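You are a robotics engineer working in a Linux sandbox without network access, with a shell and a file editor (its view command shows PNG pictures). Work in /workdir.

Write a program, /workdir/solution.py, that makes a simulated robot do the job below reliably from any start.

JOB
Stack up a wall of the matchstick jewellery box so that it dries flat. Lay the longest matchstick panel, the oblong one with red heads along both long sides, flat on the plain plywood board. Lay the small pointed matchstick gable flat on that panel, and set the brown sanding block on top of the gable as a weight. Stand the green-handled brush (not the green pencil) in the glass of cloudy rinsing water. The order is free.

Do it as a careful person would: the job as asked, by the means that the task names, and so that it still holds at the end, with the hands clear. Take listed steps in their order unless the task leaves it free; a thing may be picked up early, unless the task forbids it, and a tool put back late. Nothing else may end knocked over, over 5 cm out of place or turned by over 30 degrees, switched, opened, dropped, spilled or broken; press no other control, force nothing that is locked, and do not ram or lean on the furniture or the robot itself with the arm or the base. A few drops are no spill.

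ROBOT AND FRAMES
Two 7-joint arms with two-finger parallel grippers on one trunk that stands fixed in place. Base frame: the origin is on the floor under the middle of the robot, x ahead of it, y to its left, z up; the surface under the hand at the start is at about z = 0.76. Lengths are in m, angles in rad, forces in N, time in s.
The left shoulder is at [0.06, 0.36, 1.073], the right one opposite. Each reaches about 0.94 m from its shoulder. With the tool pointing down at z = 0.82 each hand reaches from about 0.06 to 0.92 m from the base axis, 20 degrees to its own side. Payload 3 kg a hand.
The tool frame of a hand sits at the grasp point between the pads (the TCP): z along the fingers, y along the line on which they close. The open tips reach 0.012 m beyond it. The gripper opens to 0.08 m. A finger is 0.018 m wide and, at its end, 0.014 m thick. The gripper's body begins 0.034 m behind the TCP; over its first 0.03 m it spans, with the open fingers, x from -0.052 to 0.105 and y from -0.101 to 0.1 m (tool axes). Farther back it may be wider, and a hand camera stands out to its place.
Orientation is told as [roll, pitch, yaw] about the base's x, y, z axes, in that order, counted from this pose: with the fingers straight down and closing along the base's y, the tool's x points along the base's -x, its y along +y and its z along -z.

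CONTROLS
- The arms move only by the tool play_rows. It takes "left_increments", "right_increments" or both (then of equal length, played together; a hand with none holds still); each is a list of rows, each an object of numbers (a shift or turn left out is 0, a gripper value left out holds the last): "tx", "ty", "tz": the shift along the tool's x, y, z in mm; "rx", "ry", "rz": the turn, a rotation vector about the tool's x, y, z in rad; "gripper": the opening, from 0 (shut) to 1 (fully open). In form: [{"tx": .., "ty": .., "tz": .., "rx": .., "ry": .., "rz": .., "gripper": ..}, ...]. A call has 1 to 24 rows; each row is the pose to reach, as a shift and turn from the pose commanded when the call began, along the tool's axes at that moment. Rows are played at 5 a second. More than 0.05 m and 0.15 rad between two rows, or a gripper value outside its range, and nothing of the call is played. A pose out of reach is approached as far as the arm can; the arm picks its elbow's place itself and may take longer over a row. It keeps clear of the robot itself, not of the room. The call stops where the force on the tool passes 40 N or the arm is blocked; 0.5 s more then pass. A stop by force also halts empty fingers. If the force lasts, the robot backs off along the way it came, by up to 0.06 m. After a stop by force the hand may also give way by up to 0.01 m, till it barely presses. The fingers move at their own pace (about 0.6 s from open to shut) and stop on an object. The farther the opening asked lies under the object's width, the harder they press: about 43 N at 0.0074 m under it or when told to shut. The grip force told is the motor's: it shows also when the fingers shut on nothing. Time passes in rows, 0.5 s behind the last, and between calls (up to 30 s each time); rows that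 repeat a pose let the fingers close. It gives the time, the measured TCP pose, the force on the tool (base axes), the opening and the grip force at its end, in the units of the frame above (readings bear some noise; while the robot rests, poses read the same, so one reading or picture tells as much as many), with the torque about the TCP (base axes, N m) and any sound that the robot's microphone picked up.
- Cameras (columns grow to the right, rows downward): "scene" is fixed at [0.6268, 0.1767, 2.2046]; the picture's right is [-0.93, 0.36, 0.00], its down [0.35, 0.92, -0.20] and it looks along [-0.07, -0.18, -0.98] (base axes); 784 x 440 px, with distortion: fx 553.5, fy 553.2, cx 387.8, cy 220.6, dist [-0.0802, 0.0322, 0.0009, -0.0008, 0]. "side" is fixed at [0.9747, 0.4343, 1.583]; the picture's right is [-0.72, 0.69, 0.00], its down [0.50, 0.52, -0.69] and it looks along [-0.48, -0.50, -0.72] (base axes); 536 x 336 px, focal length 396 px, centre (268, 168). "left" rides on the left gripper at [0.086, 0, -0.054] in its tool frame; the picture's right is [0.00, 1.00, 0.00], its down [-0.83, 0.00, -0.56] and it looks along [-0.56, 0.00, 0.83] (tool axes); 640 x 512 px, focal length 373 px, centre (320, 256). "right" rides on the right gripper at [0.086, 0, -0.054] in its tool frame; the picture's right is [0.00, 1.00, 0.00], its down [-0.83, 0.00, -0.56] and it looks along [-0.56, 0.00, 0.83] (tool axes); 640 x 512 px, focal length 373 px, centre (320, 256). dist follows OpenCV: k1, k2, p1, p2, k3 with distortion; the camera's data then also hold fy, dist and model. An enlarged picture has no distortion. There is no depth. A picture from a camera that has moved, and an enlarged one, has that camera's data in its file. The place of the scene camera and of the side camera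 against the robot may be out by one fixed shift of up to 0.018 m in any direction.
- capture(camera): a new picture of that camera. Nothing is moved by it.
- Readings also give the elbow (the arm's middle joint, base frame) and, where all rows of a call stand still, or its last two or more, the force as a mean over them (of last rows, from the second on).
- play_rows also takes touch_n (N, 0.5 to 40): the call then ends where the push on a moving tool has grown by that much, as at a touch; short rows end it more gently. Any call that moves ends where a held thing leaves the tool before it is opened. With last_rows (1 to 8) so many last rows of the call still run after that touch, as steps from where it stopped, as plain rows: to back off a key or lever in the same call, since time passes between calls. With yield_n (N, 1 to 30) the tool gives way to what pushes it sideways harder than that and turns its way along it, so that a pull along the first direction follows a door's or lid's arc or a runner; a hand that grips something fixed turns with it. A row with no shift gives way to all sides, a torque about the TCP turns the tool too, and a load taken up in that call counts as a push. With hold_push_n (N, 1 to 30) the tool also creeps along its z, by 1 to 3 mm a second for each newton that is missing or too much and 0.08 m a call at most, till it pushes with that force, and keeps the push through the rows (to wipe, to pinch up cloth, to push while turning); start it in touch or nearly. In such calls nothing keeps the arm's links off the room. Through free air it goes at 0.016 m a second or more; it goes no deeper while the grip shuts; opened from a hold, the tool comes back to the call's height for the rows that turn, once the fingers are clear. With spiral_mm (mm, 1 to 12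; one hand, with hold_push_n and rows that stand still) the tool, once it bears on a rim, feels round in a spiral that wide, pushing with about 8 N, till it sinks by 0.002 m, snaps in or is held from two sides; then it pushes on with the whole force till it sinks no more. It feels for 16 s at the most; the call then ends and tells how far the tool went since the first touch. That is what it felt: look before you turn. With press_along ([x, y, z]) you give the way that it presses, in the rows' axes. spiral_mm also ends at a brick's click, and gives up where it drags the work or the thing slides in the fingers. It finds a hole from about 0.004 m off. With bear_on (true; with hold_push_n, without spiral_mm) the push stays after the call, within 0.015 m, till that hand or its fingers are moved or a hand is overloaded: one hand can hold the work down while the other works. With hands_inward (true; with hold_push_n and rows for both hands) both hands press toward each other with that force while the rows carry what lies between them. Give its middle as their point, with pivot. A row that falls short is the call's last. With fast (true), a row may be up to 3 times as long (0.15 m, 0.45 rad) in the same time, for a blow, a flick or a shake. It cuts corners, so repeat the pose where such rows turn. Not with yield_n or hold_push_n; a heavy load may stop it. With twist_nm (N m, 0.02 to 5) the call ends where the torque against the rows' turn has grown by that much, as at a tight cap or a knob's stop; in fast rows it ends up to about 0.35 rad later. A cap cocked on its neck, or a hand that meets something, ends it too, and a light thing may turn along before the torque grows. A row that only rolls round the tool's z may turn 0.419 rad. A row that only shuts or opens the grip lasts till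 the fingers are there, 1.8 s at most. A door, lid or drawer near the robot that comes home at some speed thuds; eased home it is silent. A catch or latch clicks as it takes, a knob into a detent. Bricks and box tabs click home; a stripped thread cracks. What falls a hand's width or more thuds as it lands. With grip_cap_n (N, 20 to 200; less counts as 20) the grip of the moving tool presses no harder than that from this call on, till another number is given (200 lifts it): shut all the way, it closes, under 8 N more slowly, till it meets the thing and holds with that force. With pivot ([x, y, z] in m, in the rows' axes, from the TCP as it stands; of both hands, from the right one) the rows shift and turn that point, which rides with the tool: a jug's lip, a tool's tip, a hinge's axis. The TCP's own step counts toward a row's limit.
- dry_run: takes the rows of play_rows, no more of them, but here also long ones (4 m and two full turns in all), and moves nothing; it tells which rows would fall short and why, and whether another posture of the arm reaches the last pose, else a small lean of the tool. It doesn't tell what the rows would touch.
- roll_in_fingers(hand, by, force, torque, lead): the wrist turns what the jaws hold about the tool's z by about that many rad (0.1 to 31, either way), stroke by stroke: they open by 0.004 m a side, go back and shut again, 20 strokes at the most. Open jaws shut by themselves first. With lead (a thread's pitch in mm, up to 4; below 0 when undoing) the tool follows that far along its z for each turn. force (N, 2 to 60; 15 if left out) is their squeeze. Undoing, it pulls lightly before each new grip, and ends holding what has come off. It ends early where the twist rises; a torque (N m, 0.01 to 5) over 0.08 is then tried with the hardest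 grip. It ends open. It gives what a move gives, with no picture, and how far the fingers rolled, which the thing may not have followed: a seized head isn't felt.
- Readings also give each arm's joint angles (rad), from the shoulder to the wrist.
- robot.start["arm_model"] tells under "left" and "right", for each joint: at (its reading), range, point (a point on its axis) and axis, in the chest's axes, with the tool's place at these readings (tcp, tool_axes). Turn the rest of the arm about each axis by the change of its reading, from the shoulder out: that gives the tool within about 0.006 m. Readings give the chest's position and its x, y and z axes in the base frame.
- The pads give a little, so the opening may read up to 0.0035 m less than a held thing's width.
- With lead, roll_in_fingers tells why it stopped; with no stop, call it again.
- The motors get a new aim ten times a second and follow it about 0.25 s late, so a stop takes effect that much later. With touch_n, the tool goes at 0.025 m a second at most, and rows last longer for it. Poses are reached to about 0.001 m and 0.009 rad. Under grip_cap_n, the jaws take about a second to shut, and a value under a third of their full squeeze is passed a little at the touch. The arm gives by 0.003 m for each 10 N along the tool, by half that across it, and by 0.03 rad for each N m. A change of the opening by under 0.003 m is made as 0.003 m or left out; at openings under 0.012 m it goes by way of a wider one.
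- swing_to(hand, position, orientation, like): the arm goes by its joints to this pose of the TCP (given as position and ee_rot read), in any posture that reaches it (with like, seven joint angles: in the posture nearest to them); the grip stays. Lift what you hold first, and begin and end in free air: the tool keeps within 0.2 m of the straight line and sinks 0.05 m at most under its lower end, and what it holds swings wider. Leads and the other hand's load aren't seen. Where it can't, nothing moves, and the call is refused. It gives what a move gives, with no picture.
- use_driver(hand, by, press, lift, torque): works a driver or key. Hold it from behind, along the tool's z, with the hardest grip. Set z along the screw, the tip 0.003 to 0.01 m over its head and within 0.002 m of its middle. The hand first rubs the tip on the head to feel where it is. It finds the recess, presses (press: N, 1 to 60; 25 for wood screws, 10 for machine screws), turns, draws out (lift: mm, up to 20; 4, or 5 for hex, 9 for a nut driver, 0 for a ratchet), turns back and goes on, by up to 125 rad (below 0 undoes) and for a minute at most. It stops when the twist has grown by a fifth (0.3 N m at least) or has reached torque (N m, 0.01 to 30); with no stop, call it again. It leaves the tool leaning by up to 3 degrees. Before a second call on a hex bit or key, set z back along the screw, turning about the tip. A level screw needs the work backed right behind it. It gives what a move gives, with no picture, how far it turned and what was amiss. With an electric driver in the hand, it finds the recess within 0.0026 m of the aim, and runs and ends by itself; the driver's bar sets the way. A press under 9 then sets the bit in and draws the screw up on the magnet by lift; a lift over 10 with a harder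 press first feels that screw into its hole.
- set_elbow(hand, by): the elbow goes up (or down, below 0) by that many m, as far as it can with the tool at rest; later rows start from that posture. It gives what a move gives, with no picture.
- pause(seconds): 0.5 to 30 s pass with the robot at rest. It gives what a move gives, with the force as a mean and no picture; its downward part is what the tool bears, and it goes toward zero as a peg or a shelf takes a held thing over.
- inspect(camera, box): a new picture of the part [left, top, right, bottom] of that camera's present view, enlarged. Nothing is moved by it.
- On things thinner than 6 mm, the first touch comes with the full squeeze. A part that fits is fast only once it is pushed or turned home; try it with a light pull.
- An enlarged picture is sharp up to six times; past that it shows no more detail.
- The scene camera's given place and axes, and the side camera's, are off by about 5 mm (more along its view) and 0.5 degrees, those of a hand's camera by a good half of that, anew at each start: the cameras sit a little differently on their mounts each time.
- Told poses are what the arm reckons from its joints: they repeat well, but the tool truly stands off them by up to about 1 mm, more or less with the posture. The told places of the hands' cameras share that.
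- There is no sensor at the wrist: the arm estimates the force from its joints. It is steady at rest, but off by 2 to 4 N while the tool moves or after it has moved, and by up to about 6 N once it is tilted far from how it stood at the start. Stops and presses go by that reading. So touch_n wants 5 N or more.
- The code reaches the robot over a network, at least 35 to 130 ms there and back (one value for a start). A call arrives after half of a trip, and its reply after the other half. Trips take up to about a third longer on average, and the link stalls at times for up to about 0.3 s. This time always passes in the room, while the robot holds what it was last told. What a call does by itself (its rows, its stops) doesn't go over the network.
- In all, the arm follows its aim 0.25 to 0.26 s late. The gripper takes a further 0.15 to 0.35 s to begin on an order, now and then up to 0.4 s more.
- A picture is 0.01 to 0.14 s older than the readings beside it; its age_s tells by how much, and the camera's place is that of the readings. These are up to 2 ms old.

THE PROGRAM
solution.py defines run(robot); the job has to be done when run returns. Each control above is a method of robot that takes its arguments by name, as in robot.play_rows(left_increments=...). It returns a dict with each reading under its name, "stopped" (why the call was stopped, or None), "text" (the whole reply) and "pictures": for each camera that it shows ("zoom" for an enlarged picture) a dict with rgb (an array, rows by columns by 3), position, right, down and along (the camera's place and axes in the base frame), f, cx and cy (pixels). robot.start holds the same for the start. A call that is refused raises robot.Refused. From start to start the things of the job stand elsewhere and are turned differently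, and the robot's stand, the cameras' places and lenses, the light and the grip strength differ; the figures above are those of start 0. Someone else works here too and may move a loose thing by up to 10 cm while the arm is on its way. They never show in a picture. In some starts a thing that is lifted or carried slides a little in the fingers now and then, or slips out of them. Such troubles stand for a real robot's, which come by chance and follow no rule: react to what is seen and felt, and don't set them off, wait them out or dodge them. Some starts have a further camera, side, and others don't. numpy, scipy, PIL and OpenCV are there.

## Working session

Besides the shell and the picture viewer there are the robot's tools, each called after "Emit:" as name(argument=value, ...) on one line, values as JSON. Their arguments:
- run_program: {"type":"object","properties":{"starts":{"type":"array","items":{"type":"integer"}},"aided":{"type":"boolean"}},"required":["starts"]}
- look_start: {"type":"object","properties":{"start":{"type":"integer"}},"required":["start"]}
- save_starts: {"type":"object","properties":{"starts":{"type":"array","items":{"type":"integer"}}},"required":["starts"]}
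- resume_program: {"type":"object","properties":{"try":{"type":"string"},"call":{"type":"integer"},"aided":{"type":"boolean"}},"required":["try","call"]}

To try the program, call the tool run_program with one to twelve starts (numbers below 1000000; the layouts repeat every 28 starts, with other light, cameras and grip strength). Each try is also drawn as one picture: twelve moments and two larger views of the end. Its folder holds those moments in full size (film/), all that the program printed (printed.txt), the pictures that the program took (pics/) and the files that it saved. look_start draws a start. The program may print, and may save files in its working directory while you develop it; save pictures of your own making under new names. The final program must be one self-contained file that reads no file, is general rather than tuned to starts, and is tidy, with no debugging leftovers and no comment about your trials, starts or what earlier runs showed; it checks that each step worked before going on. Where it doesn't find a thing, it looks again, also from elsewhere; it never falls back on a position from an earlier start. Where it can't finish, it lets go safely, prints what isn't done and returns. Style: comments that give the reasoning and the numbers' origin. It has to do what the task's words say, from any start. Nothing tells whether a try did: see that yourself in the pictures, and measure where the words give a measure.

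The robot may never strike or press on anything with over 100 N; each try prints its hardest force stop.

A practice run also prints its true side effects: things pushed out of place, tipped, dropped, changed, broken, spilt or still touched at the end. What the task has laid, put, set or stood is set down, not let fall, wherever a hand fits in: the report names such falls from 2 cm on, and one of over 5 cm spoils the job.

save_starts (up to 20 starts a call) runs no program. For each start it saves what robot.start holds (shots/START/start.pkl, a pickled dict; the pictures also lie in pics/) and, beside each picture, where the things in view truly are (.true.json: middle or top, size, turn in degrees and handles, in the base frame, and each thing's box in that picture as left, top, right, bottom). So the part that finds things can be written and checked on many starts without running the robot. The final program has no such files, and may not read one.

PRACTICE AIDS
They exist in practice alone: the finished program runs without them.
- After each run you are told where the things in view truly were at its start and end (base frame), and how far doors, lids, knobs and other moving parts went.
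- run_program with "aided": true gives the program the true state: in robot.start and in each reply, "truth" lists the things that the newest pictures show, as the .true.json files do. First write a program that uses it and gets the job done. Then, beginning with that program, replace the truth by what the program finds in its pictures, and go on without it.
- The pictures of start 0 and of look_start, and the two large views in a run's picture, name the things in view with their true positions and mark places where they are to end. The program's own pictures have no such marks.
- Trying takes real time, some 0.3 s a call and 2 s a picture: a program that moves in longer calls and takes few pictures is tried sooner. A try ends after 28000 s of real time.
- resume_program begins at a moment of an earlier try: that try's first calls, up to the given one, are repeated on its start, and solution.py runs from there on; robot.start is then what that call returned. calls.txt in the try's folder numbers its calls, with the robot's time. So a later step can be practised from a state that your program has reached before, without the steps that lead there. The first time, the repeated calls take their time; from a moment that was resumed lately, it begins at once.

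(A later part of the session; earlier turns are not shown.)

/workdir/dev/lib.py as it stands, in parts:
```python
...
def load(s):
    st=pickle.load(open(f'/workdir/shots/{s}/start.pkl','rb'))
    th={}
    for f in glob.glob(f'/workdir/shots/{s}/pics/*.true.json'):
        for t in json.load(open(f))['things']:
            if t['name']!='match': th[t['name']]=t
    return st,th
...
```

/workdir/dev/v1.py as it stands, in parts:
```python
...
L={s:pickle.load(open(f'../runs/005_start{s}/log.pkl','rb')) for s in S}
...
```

View /workdir/dev/s.png

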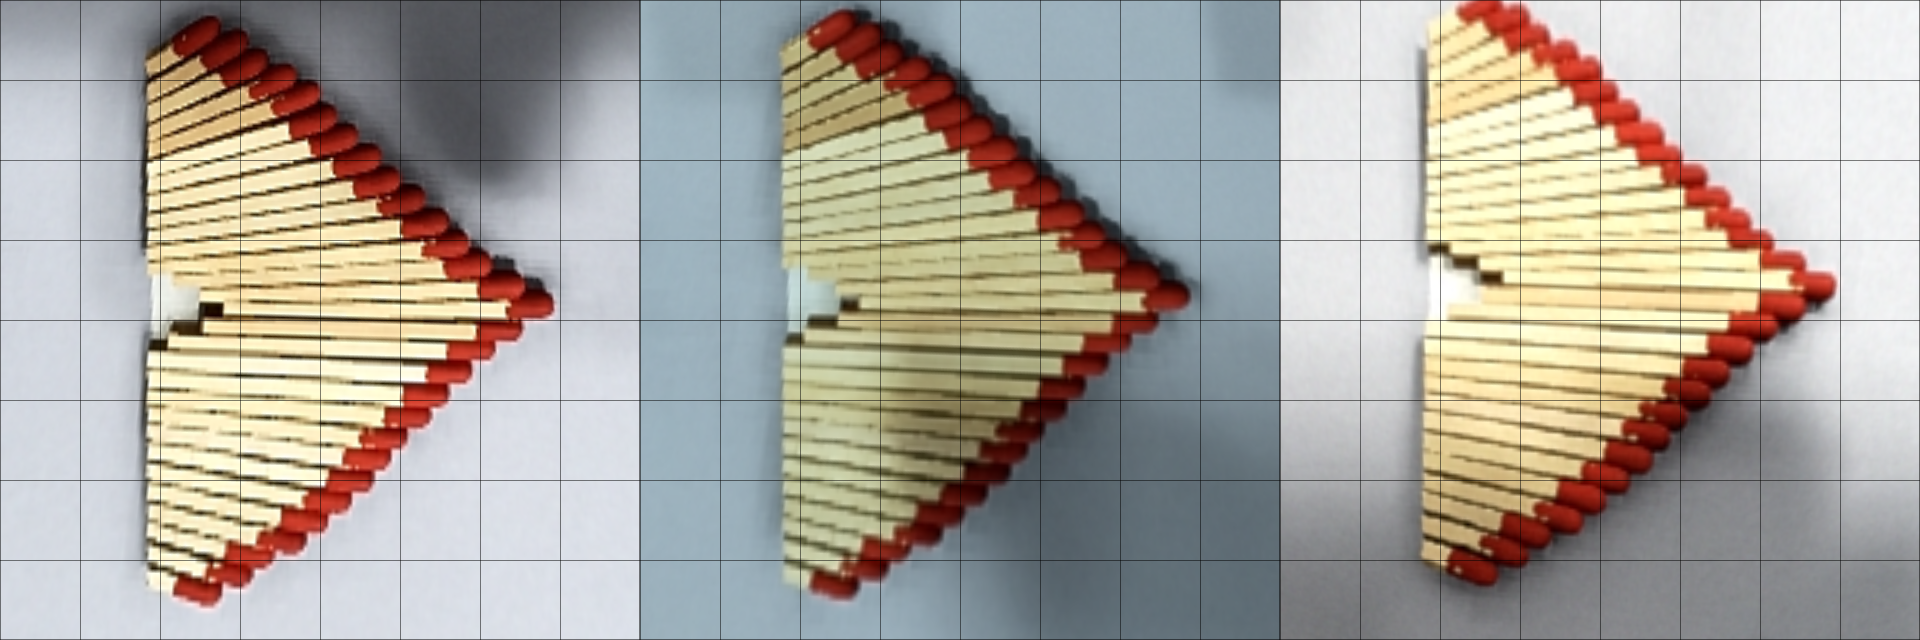

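View /workdir/dev/s2.png

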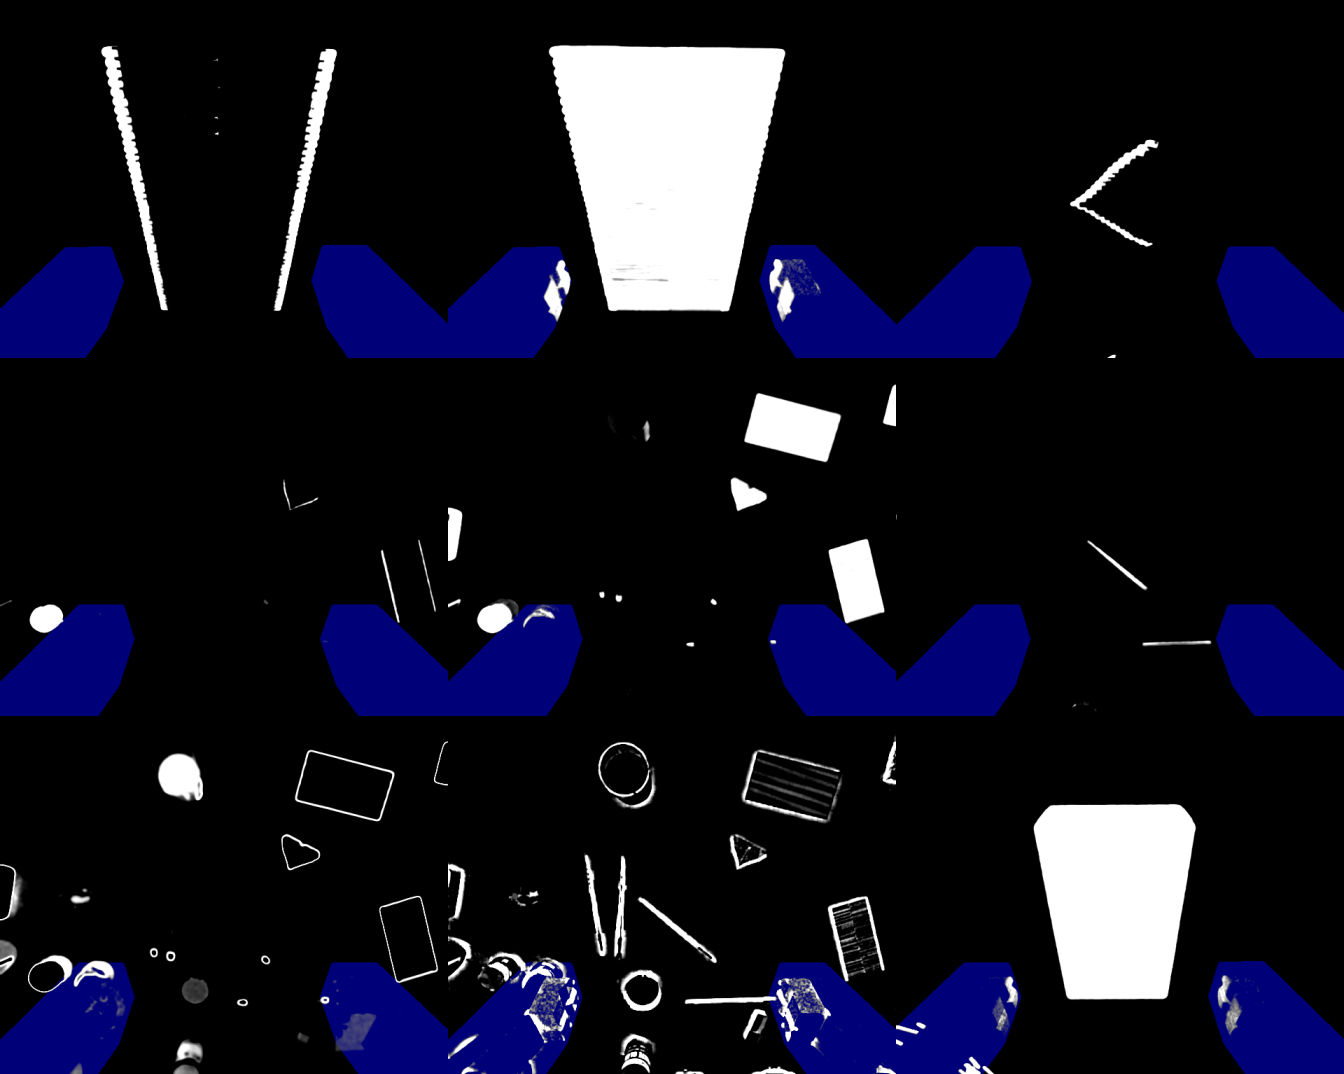

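```bash
cd /workdir; ls; ls dev runs; cat dev/see.py; cat dev/lib.py dev/v1.py dev/t1.py
```

```text
dev
pics
runs
shots
solution.py
start0
dev:
c1.py
cal.py
cal2.py
lib.py
m1.png
m2.png
m3.png
m4.png
m5.png
mont.py
mv.py
o1.png
o1.py
s.png
s2.png
see.py
sheet.py
summ.py
t1.py
v1.py
v2.py

runs:
003_start0
004_start0
005_start1
005_start11
005_start13
005_start19
005_start2
005_start21
005_start26
005_start3
005_start6
005_start7
005_start8
005_start9
import itertools

import cv2
import numpy as np
from scipy.spatial.transform import Rotation

# ----------------------------------------------------------------------------------------------
# Geometry. A pose is (x, y, z, roll, pitch, yaw). For a thing it is the middle of its underside,
# with its own x along its length; for a hand it is the TCP as the robot tells it.
# ----------------------------------------------------------------------------------------------
TABLE = 0.76                        # given; each pick feels for the surface all the same
DOWN = np.diag([-1.0, 1.0, -1.0])   # the tool's axes at roll = pitch = yaw = 0
TIPS = 0.0125                       # fingertips beyond the TCP (given 0.012; felt by touch)
OPEN = 0.08                         # full opening (given)


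def frame(pose):
    """4 x 4 matrix (or a stack of them) of a pose."""
    pose = np.asarray(pose, float)
    m = np.zeros(pose.shape[:-1] + (4, 4))
    m[..., :3, :3] = Rotation.from_euler("xyz", pose[..., 3:]).as_matrix()
    m[..., :3, 3] = pose[..., :3]
    m[..., 3, 3] = 1
    return m


def pose_of(m):
    return np.r_[m[:3, 3], Rotation.from_matrix(m[:3, :3]).as_euler("xyz")]


def apply(m, points):
    return np.asarray(points, float) @ np.swapaxes(m[..., :3, :3], -1, -2) + (
        m[:3, 3] if m.ndim == 2 else m[:, None, :3, 3])


def wrap(angle, period=2 * np.pi):
    return (angle + period / 2) % period - period / 2


def ramp(x, zero, one):
    return np.clip((x - zero) / (one - zero), 0, 1)


def corners(box):
    """The eight corners of ((x0, x1), (y0, y1), (z0, z1))."""
    return np.array(list(itertools.product(*box)), float)


def grid(xs, ys, zs):
    return np.array(list(itertools.product(*map(np.atleast_1d, (xs, ys, zs)))), float)


def ring(radius, z, n):
    a = np.arange(n) * 2 * np.pi / n
    return np.c_[radius * np.cos(a), radius * np.sin(a), np.full(n, z)]


# ----------------------------------------------------------------------------------------------
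# Pictures
# ----------------------------------------------------------------------------------------------
def chroma(rgb):
    """log(R/G) and log(G/B): both hardly change with brightness or shadow."""
    log = np.log(rgb.astype(np.float32) + 8)
    return log[..., 0] - log[..., 1], log[..., 1] - log[..., 2]


class Lens:
    """What is peculiar to one hand camera: its colour cast and how it really sits on its mount.

    The jaws clear the panel by under 3 mm a side, and the told mount is off by as much. The black
    pads of the open fingers are in every picture, so their place in it gives the true mount.
    """
    # With the camera exactly on its told mount (mean over many mountings), in the camera's axes:
    BULGE_DEPTH = 0.1058            # depth of the pads' innermost bulge, which is OPEN apart
    EDGE = (0.0286, 0.097)          # the pads' front edge: down, depth
    EDGE_SPAN = 345                 # pixels between the middles of the two front edges

    def __init__(self, pictures):
        self.shift, self.roll = np.zeros(3), 0.0
        stack = np.concatenate([p["rgb"][:340] for p in pictures])
        a, b = chroma(stack)
        light = stack.mean(2)
        grey = (abs(a) < 0.25) & (abs(b) < 0.2) & (light > 70) & (light < 235)  # the grey bench
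        self.cast = (np.median(a[grey]), np.median(b[grey])) if grey.any() else (0.0, 0.0)

        # Only the pads stay dark when each pixel takes its brightest value of all pictures.
        brightest = np.max([p["rgb"].max(2) for p in pictures], 0)
        pads = [self.pad(brightest, left, side) for left, side in ((70, 1), (410, -1))]
        if None in pads:
            return
        (u0, v0), (u1, v1) = pads
        f, cx, cy = (pictures[0][k] for k in ("f", "cx", "cy"))
        roll = (v1 - v0) / self.EDGE_SPAN
        middle = (u0 + u1) / 2 - cx + roll * ((v0 + v1) / 2 + 35 - cy)  # bulge: 35 px lower
        depth = OPEN * f / (u1 - u0)
        along = self.BULGE_DEPTH - depth
        down = self.EDGE[0] - ((v0 + v1) / 2 - cy) / f * (self.EDGE[1] - along)
        shift = np.array([-middle / f * depth, down, along])
        if np.linalg.norm(shift) < 0.012 and abs(roll) < 0.02:  # four times the given error
            self.shift, self.roll = shift, roll

    @staticmethod
    def pad(image, left, side):
        """Column of a pad's inner bulge and row of its front edge, to a quarter pixel."""
        part = cv2.resize(image[315:445, left:left + 160], None, fx=4, fy=4)
        dark = (part < 0.55 * np.median(part[:60])).astype(np.uint8)
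        dark = cv2.morphologyEx(dark, cv2.MORPH_OPEN, np.ones((9, 9), np.uint8))
        count, labels, stats, _ = cv2.connectedComponentsWithStats(dark)
        if count < 2:
            return None
        blob = labels == 1 + np.argmax(stats[1:, cv2.CC_STAT_AREA])
        top = np.median(np.sort(blob.argmax(0)[blob.any(0)])[:120])
        rows = blob[int(top) + 90:int(top) + 190]
        rows = rows[rows.any(1)]
        if len(rows) < 40:
            return None
        inner = rows.shape[1] - rows[:, ::-1].argmax(1) if side > 0 else rows.argmax(1)
        return left + side * np.median(np.sort(side * inner)[-40:]) / 4, 315 + top / 4


class View:
    """One picture of a hand camera, with maps (0..1) of the colours that the job's things have."""

    def __init__(self, picture, lens, tool, opening):
        axes = np.stack([picture[k] for k in ("right", "down", "along")], 1)
        self.eye = picture["position"] + axes @ lens.shift
        self.axes = axes @ Rotation.from_euler("z", -lens.roll).as_matrix()
        self.f, self.centre = picture["f"], np.array([picture["cx"], picture["cy"]]) - 0.5
        self.tool = tool

        rgb = cv2.GaussianBlur(picture["rgb"].astype(np.float32), (0, 0), 0.7)
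        a, b = chroma(rgb)
        a, b = a - lens.cast[0], b - lens.cast[1]
        self.grey = rgb.mean(2)
        # (a, b) against the bench, as measured: wood (0.15, 0.33), cork (0.27, 0.50), match heads
        # (1.2, 0.2), bristles (0.8, 0.6), green paint (-0.8, 0.55), cloudy water (0.04, 0.09).
        closed = cv2.morphologyEx(self.grey, cv2.MORPH_CLOSE, np.ones((9, 9), np.uint8))
        wide_a, wide_b = cv2.blur(a, (5, 5)), cv2.blur(b, (5, 5))
        self.maps = {
            "warm": ramp(a + b, 0.1, 0.32) * ramp(a, -0.12, -0.02),
            "red": ramp(a - b, 0.1, 0.5) * ramp(a, 0.2, 0.4),
            "orange": ramp(a, 0.2, 0.45),
            "green": ramp(-a, 0.1, 0.4) * ramp(b, 0.03, 0.15),
            "cream": ramp(wide_a + wide_b, 0.03, 0.08) * ramp(wide_a + wide_b, 0.3, 0.22),
            "line": ramp(1 - self.grey / (closed + 1), 0.04, 0.2),  # thin and dark
        }
        self.clear = np.ones(self.grey.shape, np.float32)
        for side in (-1, 1):  # the fingers: pad, and the link that slants out to the hand
            y = side * (opening / 2 + np.array([0.0, 0.016, 0.012, 0.03]))
            self.hide(apply(tool @ TOOL, np.r_[grid((-0.01, 0.01), y[:2], (TIPS, -0.006)),
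                                               grid((-0.012, 0.012), y[2:], -0.034)]))

    def project(self, points):
        p = ((points - self.eye) @ self.axes).astype(np.float32)
        return p[..., :2] / np.maximum(p[..., 2:], 1e-3) * np.float32(self.f) + np.float32(self.centre)

    def hide(self, points):
        """Take the outline of these points out of the picture: nothing counts there."""
        hull = cv2.convexHull(np.clip(self.project(points), -5000, 5000).astype(np.int32))
        cv2.fillConvexPoly(self.clear, hull, 0)
        cv2.polylines(self.clear, [hull], True, 0, 5)

    def without(self, points):
        other = object.__new__(View)
        other.__dict__.update(self.__dict__, clear=self.clear.copy())
        other.hide(points)
        return other

    @staticmethod
    def read(image, pixels):
        return cv2.remap(image, pixels, None, cv2.INTER_LINEAR)


TOOL = np.eye(4)
TOOL[:3, :3] = DOWN
import json,glob,pickle,sys,os,cv2
import numpy as np
def load(s):
    st=pickle.load(open(f'/workdir/shots/{s}/start.pkl','rb'))
    th={}
    for f in glob.glob(f'/workdir/shots/{s}/pics/*.true.json'):
        for t in json.load(open(f))['things']:
            if t['name']!='match': th[t['name']]=t
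    return st,th
def project(p,P):
    P=np.asarray(P,float)-p['position']
    x=P@p['right'];y=P@p['down'];z=P@p['along']
    z=np.maximum(z,1e-6)
    x=x/z;y=y/z
    if 'dist' in p:
        k1,k2,p1,p2,k3=p['dist'];r2=x*x+y*y;k=1+k1*r2+k2*r2*r2+k3*r2**3
        x,y=x*k+2*p1*x*y+p2*(r2+2*x*x),y*k+p1*(r2+2*y*y)+2*p2*x*y
    return np.stack([p['cx']+p['f']*x,p['cy']+p.get('fy',p['f'])*y],-1)
def ortho(p,c,half,res,z):
    n=int(2*half/res)
    a=(np.arange(n)-n/2+.5)*res
    X=c[0]-a[:,None]+0*a[None,:];Y=c[1]-a[None,:]+0*a[:,None]
    uv=project(p,np.stack([X,Y,X*0+z],-1)).astype(np.float32)
    return cv2.remap(p['rgb'],uv[...,0]-.5,uv[...,1]-.5,cv2.INTER_CUBIC)
from lib import *
S=[1,2,3,6,7,8,9,11,13,19,21,26]
L={s:pickle.load(open(f'../runs/005_start{s}/log.pkl','rb')) for s in S}
def sheet(ims,cols,name,sc=1):
    ims=[cv2.resize(i,None,fx=sc,fy=sc,interpolation=cv2.INTER_AREA) for i in ims]
    while len(ims)%cols: ims.append(ims[0]*0)
    cv2.imwrite(name,np.vstack([np.hstack(ims[i:i+cols]) for i in range(0,len(ims),cols)])[...,::-1])
if __name__=='__main__':
    sheet([e['pic']['rgb'] for e in L[9][:6]],3,'s.png',0.8)
    ims=[]
    for s in S:
        for i in (0,2,13+1):
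            e=L[s][i]; g=L[s][-1]['truth']['water glass']['top']
            ims.append(ortho(e['pic'],g,0.06,0.00075,0.845))
    sheet(ims,9,'s2.png')
from v1 import *
import see
from see import *
def views(s):
    lens={h:Lens([e['pic'] for e in L[s] if e['hand']==h and e['tag']=='survey']) for h in ('left','right')}
    return [View(e['pic'],lens[e['hand']],frame([*e['pos'],*e['rot']]),e['opening']) for e in L[s]]
def aligned(v,img,c,yaw,hx,hy,res,z):
    u=np.arange(-hx,hx,res)+res/2;w=np.arange(-hy,hy,res)+res/2
    U,V=np.meshgrid(u,-w);X=c[0]+U*np.cos(yaw)-V*np.sin(yaw);Y=c[1]+U*np.sin(yaw)+V*np.cos(yaw)
    return v.read(img,v.project(np.stack([X,Y,X*0+z],-1)))
if __name__=='__main__':
    ims=[]
    for s in (1,3,11):
        V=views(s);e=L[s][12];t=e['truth']['matchstick gable']
        im=aligned(V[12],e['pic']['rgb'],t['centre'],np.radians(t['yaw']+12),.04,.04,.000125,.7625).copy()
        for k in range(0,641,80): im[:,min(k,639)]//=2; im[min(k,639)]//=2
        ims.append(im)
    sheet(ims,3,'s.png')
    V=views(13);ims=[]
    for i,m in ((7,'red'),(7,'warm'),(12,'red'),(1,'red'),(1,'warm'),(1,'green'),(1,'cream'),(1,'line'),(9,'warm')):
        v=V[i];im=np.dstack([v.maps[m]*255]*3);im[...,2]=np.maximum(im[...,2],(1-v.clear)*120);ims.append(im.astype(np.uint8))
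    sheet(ims,3,'s2.png',0.7)
```

```bash
cd /workdir; cat solution.py; cat dev/mv.py dev/sheet.py
```

```text
import numpy as np, time
from scipy.spatial.transform import Rotation as Rot
DOWN=np.diag([-1.,1.,-1.])
def ori(r=0,p=0,y=0): return Rot.from_euler('xyz',[r,p,y]).as_matrix()@DOWN
class A:
    def __init__(s,robot): s.r=robot; s.st=dict(robot.start)
    def pose(s,h): return np.array(s.st[h+'_position']),ori(*s.st[h+'_ee_rot'])
    def upd(s,o):
        s.st.update({k:v for k,v in o.items()}); return o
    def move(s,h,p,R,g=None,step=0.04,hold=0,**kw):
        p0,R0=s.pose(h)
        d=R0.T@(np.array(p)-p0); w=Rot.from_matrix(R0.T@R).as_rotvec()
        n=max(1,int(np.ceil(max(np.linalg.norm(d)/step,np.linalg.norm(w)/0.14))))
        if n+hold>24:
            s.move(h,p0+R0@d/2,R0@Rot.from_rotvec(w/2).as_matrix(),g,step,**kw); return s.move(h,p,R,g,step,hold,**kw)
        rows=[]
        for k in range(1,n+1+hold):
            f=min(1,k/n); r=dict(zip(['tx','ty','tz','rx','ry','rz'],map(float,[*(d*f*1000),*(w*f)])))
            if g is not None: r['gripper']=g
            rows.append(r)
        t=time.time()
        o=s.upd(s.r.play_rows(**{h+'_increments':rows},**kw))
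        p1,R1=s.pose(h)
        print(h,'->',np.round(p,4),'err',np.round((p1-p)*1000,2),np.round(Rot.from_matrix(R1@R.T).as_rotvec(),4),'F',o.get(h+'_contact_force'),'op',o.get(h+'_opening'),o.get(h+'_grasp_force'),'stop',o['stopped'],'t',o.get('time'),'pics',list(o.get('pictures',{})),'rt %.1f'%(time.time()-t))
        return o
import pickle
def wrap(a): return (a+np.pi/2)%np.pi-np.pi/2
def run(robot):
    a=A(robot); log=[]; T={}
    def tr(o):
        for t in o['truth']:
            k=t['name']
            if k in ('long matchstick panel','matchstick gable','sanding block','glue brush','plywood base','rinsing glass','water glass'):
                if k in T and 'centre' in t and np.linalg.norm(np.array(t['centre'])-T[k]['centre'])>0.003: print('MOVED',k,T[k]['centre'],T[k]['yaw'],t['centre'],t['yaw'],a.st['time'],a.st['left_position'],a.st['right_position'])
                T[k]=t
    tr(robot.start)
    def shot(h,tag):
        o=robot.capture(camera=h); tr(o)
        log.append(dict(tag=tag,hand=h,pic=o['pictures'][h],pos=a.st[h+'_position'],rot=a.st[h+'_ee_rot'],opening=a.st[h+'_opening'],truth=dict(T),seen=o['truth']))
    import builtins
    def mv(*k,**kw):
        pr=builtins.print; builtins.print=lambda *x,**y:None
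        o=a.move(*k,hold=1,**kw); builtins.print=pr
        if o['stopped']: print(o['stopped'])
    for h,s in (('right',-1),('left',1)):
        mv(h,[0.5,s*0.45,1.15],ori(0,0.45,0))
    for h,s in (('right',-1),('left',1)):
        for x,y in ((0.5,0.45),(0.66,0.3),(0.5,0.12)):
            mv(h,[x,s*y,1.15],ori(0,0.45,0)); shot(h,'survey')
        mv(h,[0.45,s*0.45,1.05],ori())
    def hov(h,k,yaw,zs):
        for z in zs:
            c=T[k].get('centre',T[k].get('top'))
            mv(h,[c[0],c[1],z],ori(0,0,yaw)); shot(h,k)
    hov('left','long matchstick panel',wrap(np.radians(T['long matchstick panel']['yaw']+6)),[0.92,0.80])
    hov('left','sanding block',wrap(np.radians(T['sanding block']['yaw'])),[0.92,0.83])
    mv('left',[0.45,0.45,1.05],ori())
    hov('right','plywood base',wrap(np.radians(T['plywood base']['yaw'])),[0.92])
    hov('right','matchstick gable',wrap(np.radians(T['matchstick gable']['yaw']+100)),[0.92,0.82])
    hov('right','glue brush',wrap(np.radians(T['glue brush']['yaw'])),[0.92])
    hov('right','rinsing glass' if 'rinsing glass' in T else 'water glass',0,[1.0])
    pickle.dump(log,open('log.pkl','wb'))
import numpy as np, time
from scipy.spatial.transform import Rotation as Rot
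DOWN=np.diag([-1.,1.,-1.])
def ori(r=0,p=0,y=0): return Rot.from_euler('xyz',[r,p,y]).as_matrix()@DOWN
class A:
    def __init__(s,robot): s.r=robot; s.st=dict(robot.start)
    def pose(s,h): return np.array(s.st[h+'_position']),ori(*s.st[h+'_ee_rot'])
    def upd(s,o):
        s.st.update({k:v for k,v in o.items()}); return o
    def move(s,h,p,R,g=None,step=0.04,hold=0,**kw):
        p0,R0=s.pose(h)
        d=R0.T@(np.array(p)-p0); w=Rot.from_matrix(R0.T@R).as_rotvec()
        n=max(1,int(np.ceil(max(np.linalg.norm(d)/step,np.linalg.norm(w)/0.14))))
        if n+hold>24:
            s.move(h,p0+R0@d/2,R0@Rot.from_rotvec(w/2).as_matrix(),g,step,**kw); return s.move(h,p,R,g,step,hold,**kw)
        rows=[]
        for k in range(1,n+1+hold):
            f=min(1,k/n); r=dict(zip(['tx','ty','tz','rx','ry','rz'],map(float,[*(d*f*1000),*(w*f)])))
            if g is not None: r['gripper']=g
            rows.append(r)
        t=time.time()
        o=s.upd(s.r.play_rows(**{h+'_increments':rows},**kw))
        p1,R1=s.pose(h)
        print(h,'->',np.round(p,4),'err',np.round((p1-p)*1000,2),np.round(Rot.from_matrix(R1@R.T).as_rotvec(),4),'F',o.get(h+'_contact_force'),'op',o.get(h+'_opening'),o.get(h+'_grasp_force'),'stop',o['stopped'],'t',o.get('time'),'pics',list(o.get('pictures',{})),'rt %.1f'%(time.time()-t))
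        return o
import sys,cv2,numpy as np,os
out=sys.argv[1]; cols=int(sys.argv[2]); sc=float(sys.argv[3])
ims=[]
for f in sys.argv[4:]:
    im=cv2.imread(f); c=np.zeros((512,640,3),np.uint8)
    s=min(640/im.shape[1],512/im.shape[0]); im=cv2.resize(im,None,fx=s,fy=s,interpolation=cv2.INTER_AREA) if s!=1 else im
    c[:im.shape[0],:im.shape[1]]=im[:512,:640]
    if sc!=1:c=cv2.resize(c,None,fx=sc,fy=sc,interpolation=cv2.INTER_AREA)
    t=f.split('/'); cv2.putText(c,(t[-3][4:]+' ' if len(t)>2 else '')+t[-1][:-4],(5,16),0,0.5,(0,0,255),2); ims.append(c)
while len(ims)%cols: ims.append(ims[0]*0)
cv2.imwrite(out,np.vstack([np.hstack(ims[i:i+cols]) for i in range(0,len(ims),cols)]))
```

```bash
cd /workdir/dev; python v1.py; python - <<'E'
from v1 import *
for k,t in L[9][-1]['truth'].items(): print(k,t)
E
```

```text
long matchstick panel {'name': 'long matchstick panel', 'centre': [0.67, 0.068, 0.763], 'size': [0.155, 0.09, 0.005], 'yaw': 48.0, 'tilt': 0, 'foot_top_z': [0.76, 0.765]}
plywood base {'name': 'plywood base', 'centre': [0.385, -0.044, 0.762], 'size': [0.15, 0.08, 0.004], 'yaw': -97.0, 'tilt': 0, 'foot_top_z': [0.76, 0.764]}
matchstick gable {'name': 'matchstick gable', 'centre': [0.824, -0.206, 0.762], 'size': [0.056, 0.072, 0.003], 'yaw': 140.0, 'tilt': 0, 'foot_top_z': [0.76, 0.763]}
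sanding block {'name': 'sanding block', 'centre': [0.501, 0.113, 0.775], 'size': [0.11, 0.062, 0.03], 'yaw': 70.0, 'tilt': 0, 'foot_top_z': [0.76, 0.79]}
glue brush {'name': 'glue brush', 'centre': [0.695, -0.269, 0.764], 'size': [0.19, 0.008, 0.008], 'yaw': 3.0, 'tilt': 0, 'foot_top_z': [0.76, 0.768]}
water glass {'name': 'water glass', 'top': [0.533, -0.233, 0.769], 'size': [0.044, 0.044], 'yaw': 58.0}
rinsing glass {'name': 'rinsing glass', 'centre': [0.533, -0.233, 0.803], 'size': [0.072, 0.07, 0.085], 'yaw': 58.0, 'tilt': 0, 'foot_top_z': [0.76, 0.845]}
```

View /workdir/dev/s.png

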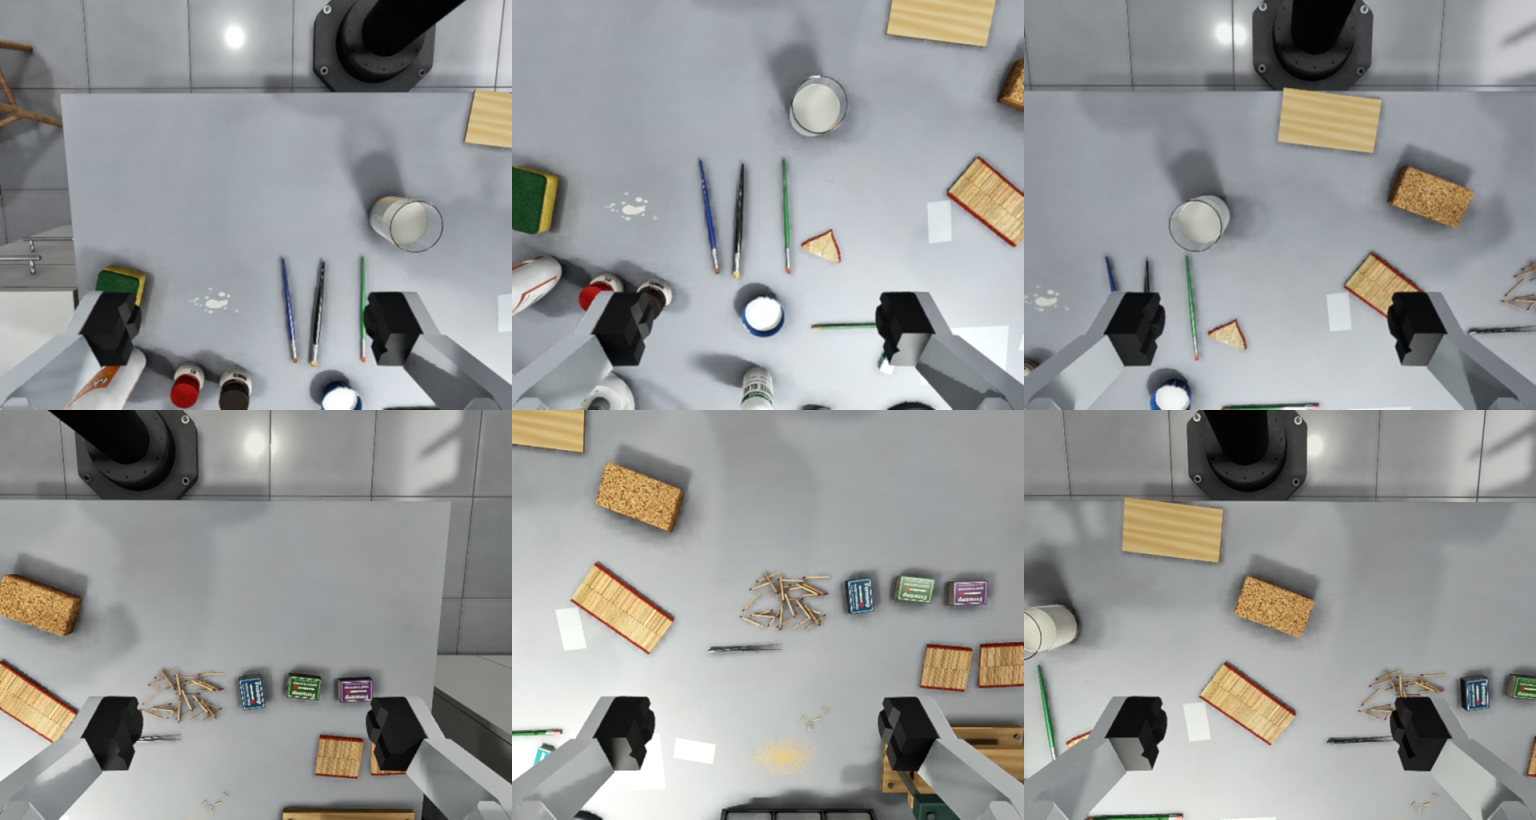

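View /workdir/start0/pics/000_scene.png

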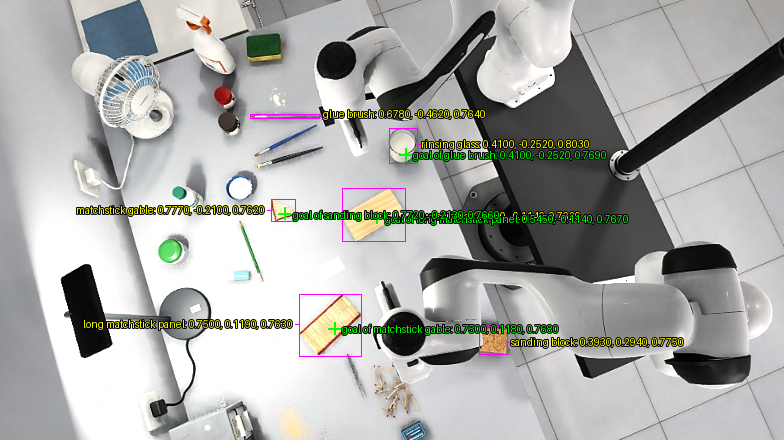

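```bash
cd /workdir; grep -h MOVED runs/005_*/printed.txt | cut -c1-200; cd dev; python - <<'E'
from lib import *
for s in range(28):
    st,T=load(s)
    def f(k):
        t=T.get(k)
        return '(%5.2f %5.2f %4d)'%(*t['centre'][:2],t['yaw']) if t else '(      hidden    )'
    print('%2d'%s,*[k[:2]+f(n) for k,n in (('pa','long matchstick panel'),('bo','plywood base'),('ga','matchstick gable'),('bl','sanding block'),('br','glue brush'),('gl','rinsing glass'))])
E
```

```text
MOVED long matchstick panel [0.667, 0.041, 0.763] 162.0 [0.738, 0.068, 0.763] 163.0 25.6 [0.667, 0.0413, 0.8005] [0.4482, -0.4498, 1.0494]
MOVED matchstick gable [0.796, -0.107, 0.762] 81.0 [0.81, -0.165, 0.762] 80.0 43.0 [0.4503, 0.4496, 1.0504] [0.7952, -0.1071, 0.8204]
MOVED matchstick gable [0.741, -0.202, 0.762] 145.0 [0.813, -0.205, 0.762] 140.0 40.5 [0.45, 0.4503, 1.0499] [0.7409, -0.2016, 0.82]
MOVED matchstick gable [0.813, -0.205, 0.762] 140.0 [0.824, -0.206, 0.762] 140.0 43.0 [0.45, 0.4503, 1.0499] [0.6948, -0.269, 0.9195]
 0 pa( 0.75  0.12 -163) bo( 0.55 -0.11 -170) ga( 0.78 -0.21   29) bl( 0.39  0.29  -26) br( 0.68 -0.46  -21) gl( 0.41 -0.25   19)
 1 pa( 0.67  0.11  171) bo( 0.51 -0.13   97) ga( 0.75 -0.19   53) bl( 0.43  0.38  148) br( 0.70 -0.30    0) gl(      hidden    )
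 2 pa( 0.67  0.04  162) bo( 0.42 -0.23   35) ga( 0.68 -0.17 -125) bl( 0.46  0.02  -86) br( 0.66 -0.31 -167) gl(      hidden    )
 3 pa( 0.77  0.13 -139) bo( 0.46 -0.05   85) ga( 0.60  0.20  162) bl( 0.48  0.41  -32) br( 0.66 -0.25    4) gl( 0.47 -0.20 -123)
 4 pa( 0.77  0.10 -148) bo( 0.52 -0.12  -49) ga( 0.80 -0.10  -33) bl( 0.46  0.12   78) br( 0.69 -0.27    3) gl(      hidden    )
 5 pa( 0.61  0.05    7) bo( 0.40  0.06  110) ga( 0.75 -0.11 -106) bl( 0.52  0.29  161) br( 0.72 -0.25    0) gl( 0.39 -0.19  -23)
 6 pa( 0.83  0.10  -40) bo( 0.43 -0.03  -76) ga( 0.80 -0.11   81) bl( 0.60  0.35   72) br( 0.74 -0.27    3) gl( 0.59 -0.42  169)
 7 pa( 0.72  0.02   89) bo( 0.36 -0.22   18) ga( 0.58 -0.06  179) bl( 0.53  0.06  -72) br( 0.62 -0.51  163) gl( 0.34 -0.48  -72)
 8 pa( 0.61  0.12   98) bo( 0.52 -0.22 -133) ga( 0.78 -0.09  134) bl( 0.52  0.44 -179) br( 0.69 -0.49 -136) gl( 0.42 -0.45   -4)
 9 pa( 0.67  0.07   48) bo( 0.39 -0.04  -97) ga( 0.74 -0.20  145) bl( 0.50  0.11   70) br( 0.69 -0.27    3) gl(      hidden    )
10 pa( 0.74  0.03 -138) bo( 0.51 -0.03  -48) ga( 0.82 -0.23  -71) bl( 0.42  0.20 -164) br( 0.69 -0.33    0) gl( 0.40 -0.43   64)
11 pa( 0.76  0.08 -137) bo( 0.53  0.04 -117) ga( 0.77 -0.14  -18) bl( 0.52  0.38   44) br( 0.69 -0.27    3) gl(      hidden    )
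12 pa( 0.75  0.10  106) bo( 0.41 -0.11   49) ga( 0.74 -0.13  -74) bl( 0.49  0.35 -100) br( 0.71 -0.23  173) gl( 0.42 -0.37   35)
13 pa( 0.76  0.05 -167) bo( 0.48 -0.09 -103) ga( 0.60 -0.17  -39) bl( 0.45  0.12  -98) br( 0.74 -0.29   50) gl( 0.48 -0.37 -174)
14 pa( 0.67  0.10  101) bo( 0.44  0.11 -116) ga( 0.60 -0.09 -148) bl( 0.46  0.37  -43) br( 0.58 -0.17    9) gl(      hidden    )
15 pa( 0.76  0.07  166) bo( 0.49  0.09   27) ga( 0.80  0.18  143) bl( 0.54  0.35  107) br( 0.69 -0.23 -164) gl( 0.52 -0.28  144)
16 pa( 0.75  0.07  156) bo( 0.56  0.09  128) ga( 0.79 -0.14  -99) bl( 0.42  0.11   82) br( 0.63 -0.19    1) gl( 0.44 -0.15 -179)
17 pa( 0.77  0.14  -30) bo( 0.46  0.07  117) ga( 0.79 -0.05  124) bl( 0.51  0.46  -10) br( 0.67 -0.22  -19) gl( 0.41 -0.18 -129)
18 pa( 0.67  0.01  -47) bo( 0.57 -0.15 -171) ga( 0.79 -0.17  146) bl( 0.46  0.02  140) br( 0.69 -0.32    3) gl( 0.40 -0.24 -147)
19 pa( 0.75  0.15  -37) bo( 0.48 -0.08  -13) ga( 0.79 -0.10   89) bl( 0.48  0.18  128) br( 0.69 -0.22    3) gl( 0.44 -0.21  -71)
20 pa( 0.70  0.08  -33) bo( 0.45 -0.29  100) ga( 0.81 -0.17 -177) bl( 0.48  0.31 -169) br( 0.71 -0.22 -112) gl( 0.45 -0.49  -24)
21 pa( 0.74  0.08   21) bo( 0.50 -0.07 -134) ga( 0.77 -0.21  -94) bl( 0.48  0.21  -74) br( 0.69 -0.27    3) gl( 0.49 -0.39  -41)
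22 pa( 0.68 -0.07 -126) bo( 0.46 -0.14   26) ga( 0.81  0.11   36) bl( 0.43  0.35 -130) br( 0.69 -0.27    3) gl( 0.49 -0.29  -26)
23 pa( 0.69 -0.02   14) bo( 0.41 -0.05  -38) ga( 0.79  0.12  165) bl( 0.36  0.40   95) br( 0.56 -0.23 -173) gl( 0.37 -0.35   66)
24 pa( 0.57  0.09 -111) bo( 0.39 -0.03 -160) ga( 0.67 -0.10 -124) bl( 0.34  0.16   -8) br( 0.66 -0.25   23) gl( 0.37 -0.30 -145)
25 pa( 0.69  0.13 -114) bo( 0.51  0.14  -84) ga( 0.64 -0.09   61) bl( 0.53  0.33  116) br( 0.69 -0.22    3) gl( 0.43 -0.06  177)
26 pa( 0.67  0.17    2) bo( 0.38 -0.22   75) ga( 0.73  0.02  -52) bl( 0.43  0.43 -149) br( 0.67 -0.18    6) gl(      hidden    )
27 pa( 0.76 -0.04   92) bo( 0.47 -0.07   58) ga( 0.81  0.11  -18) bl( 0.55  0.12  166) br( 0.71 -0.20  173) gl( 0.50 -0.30   93)
```

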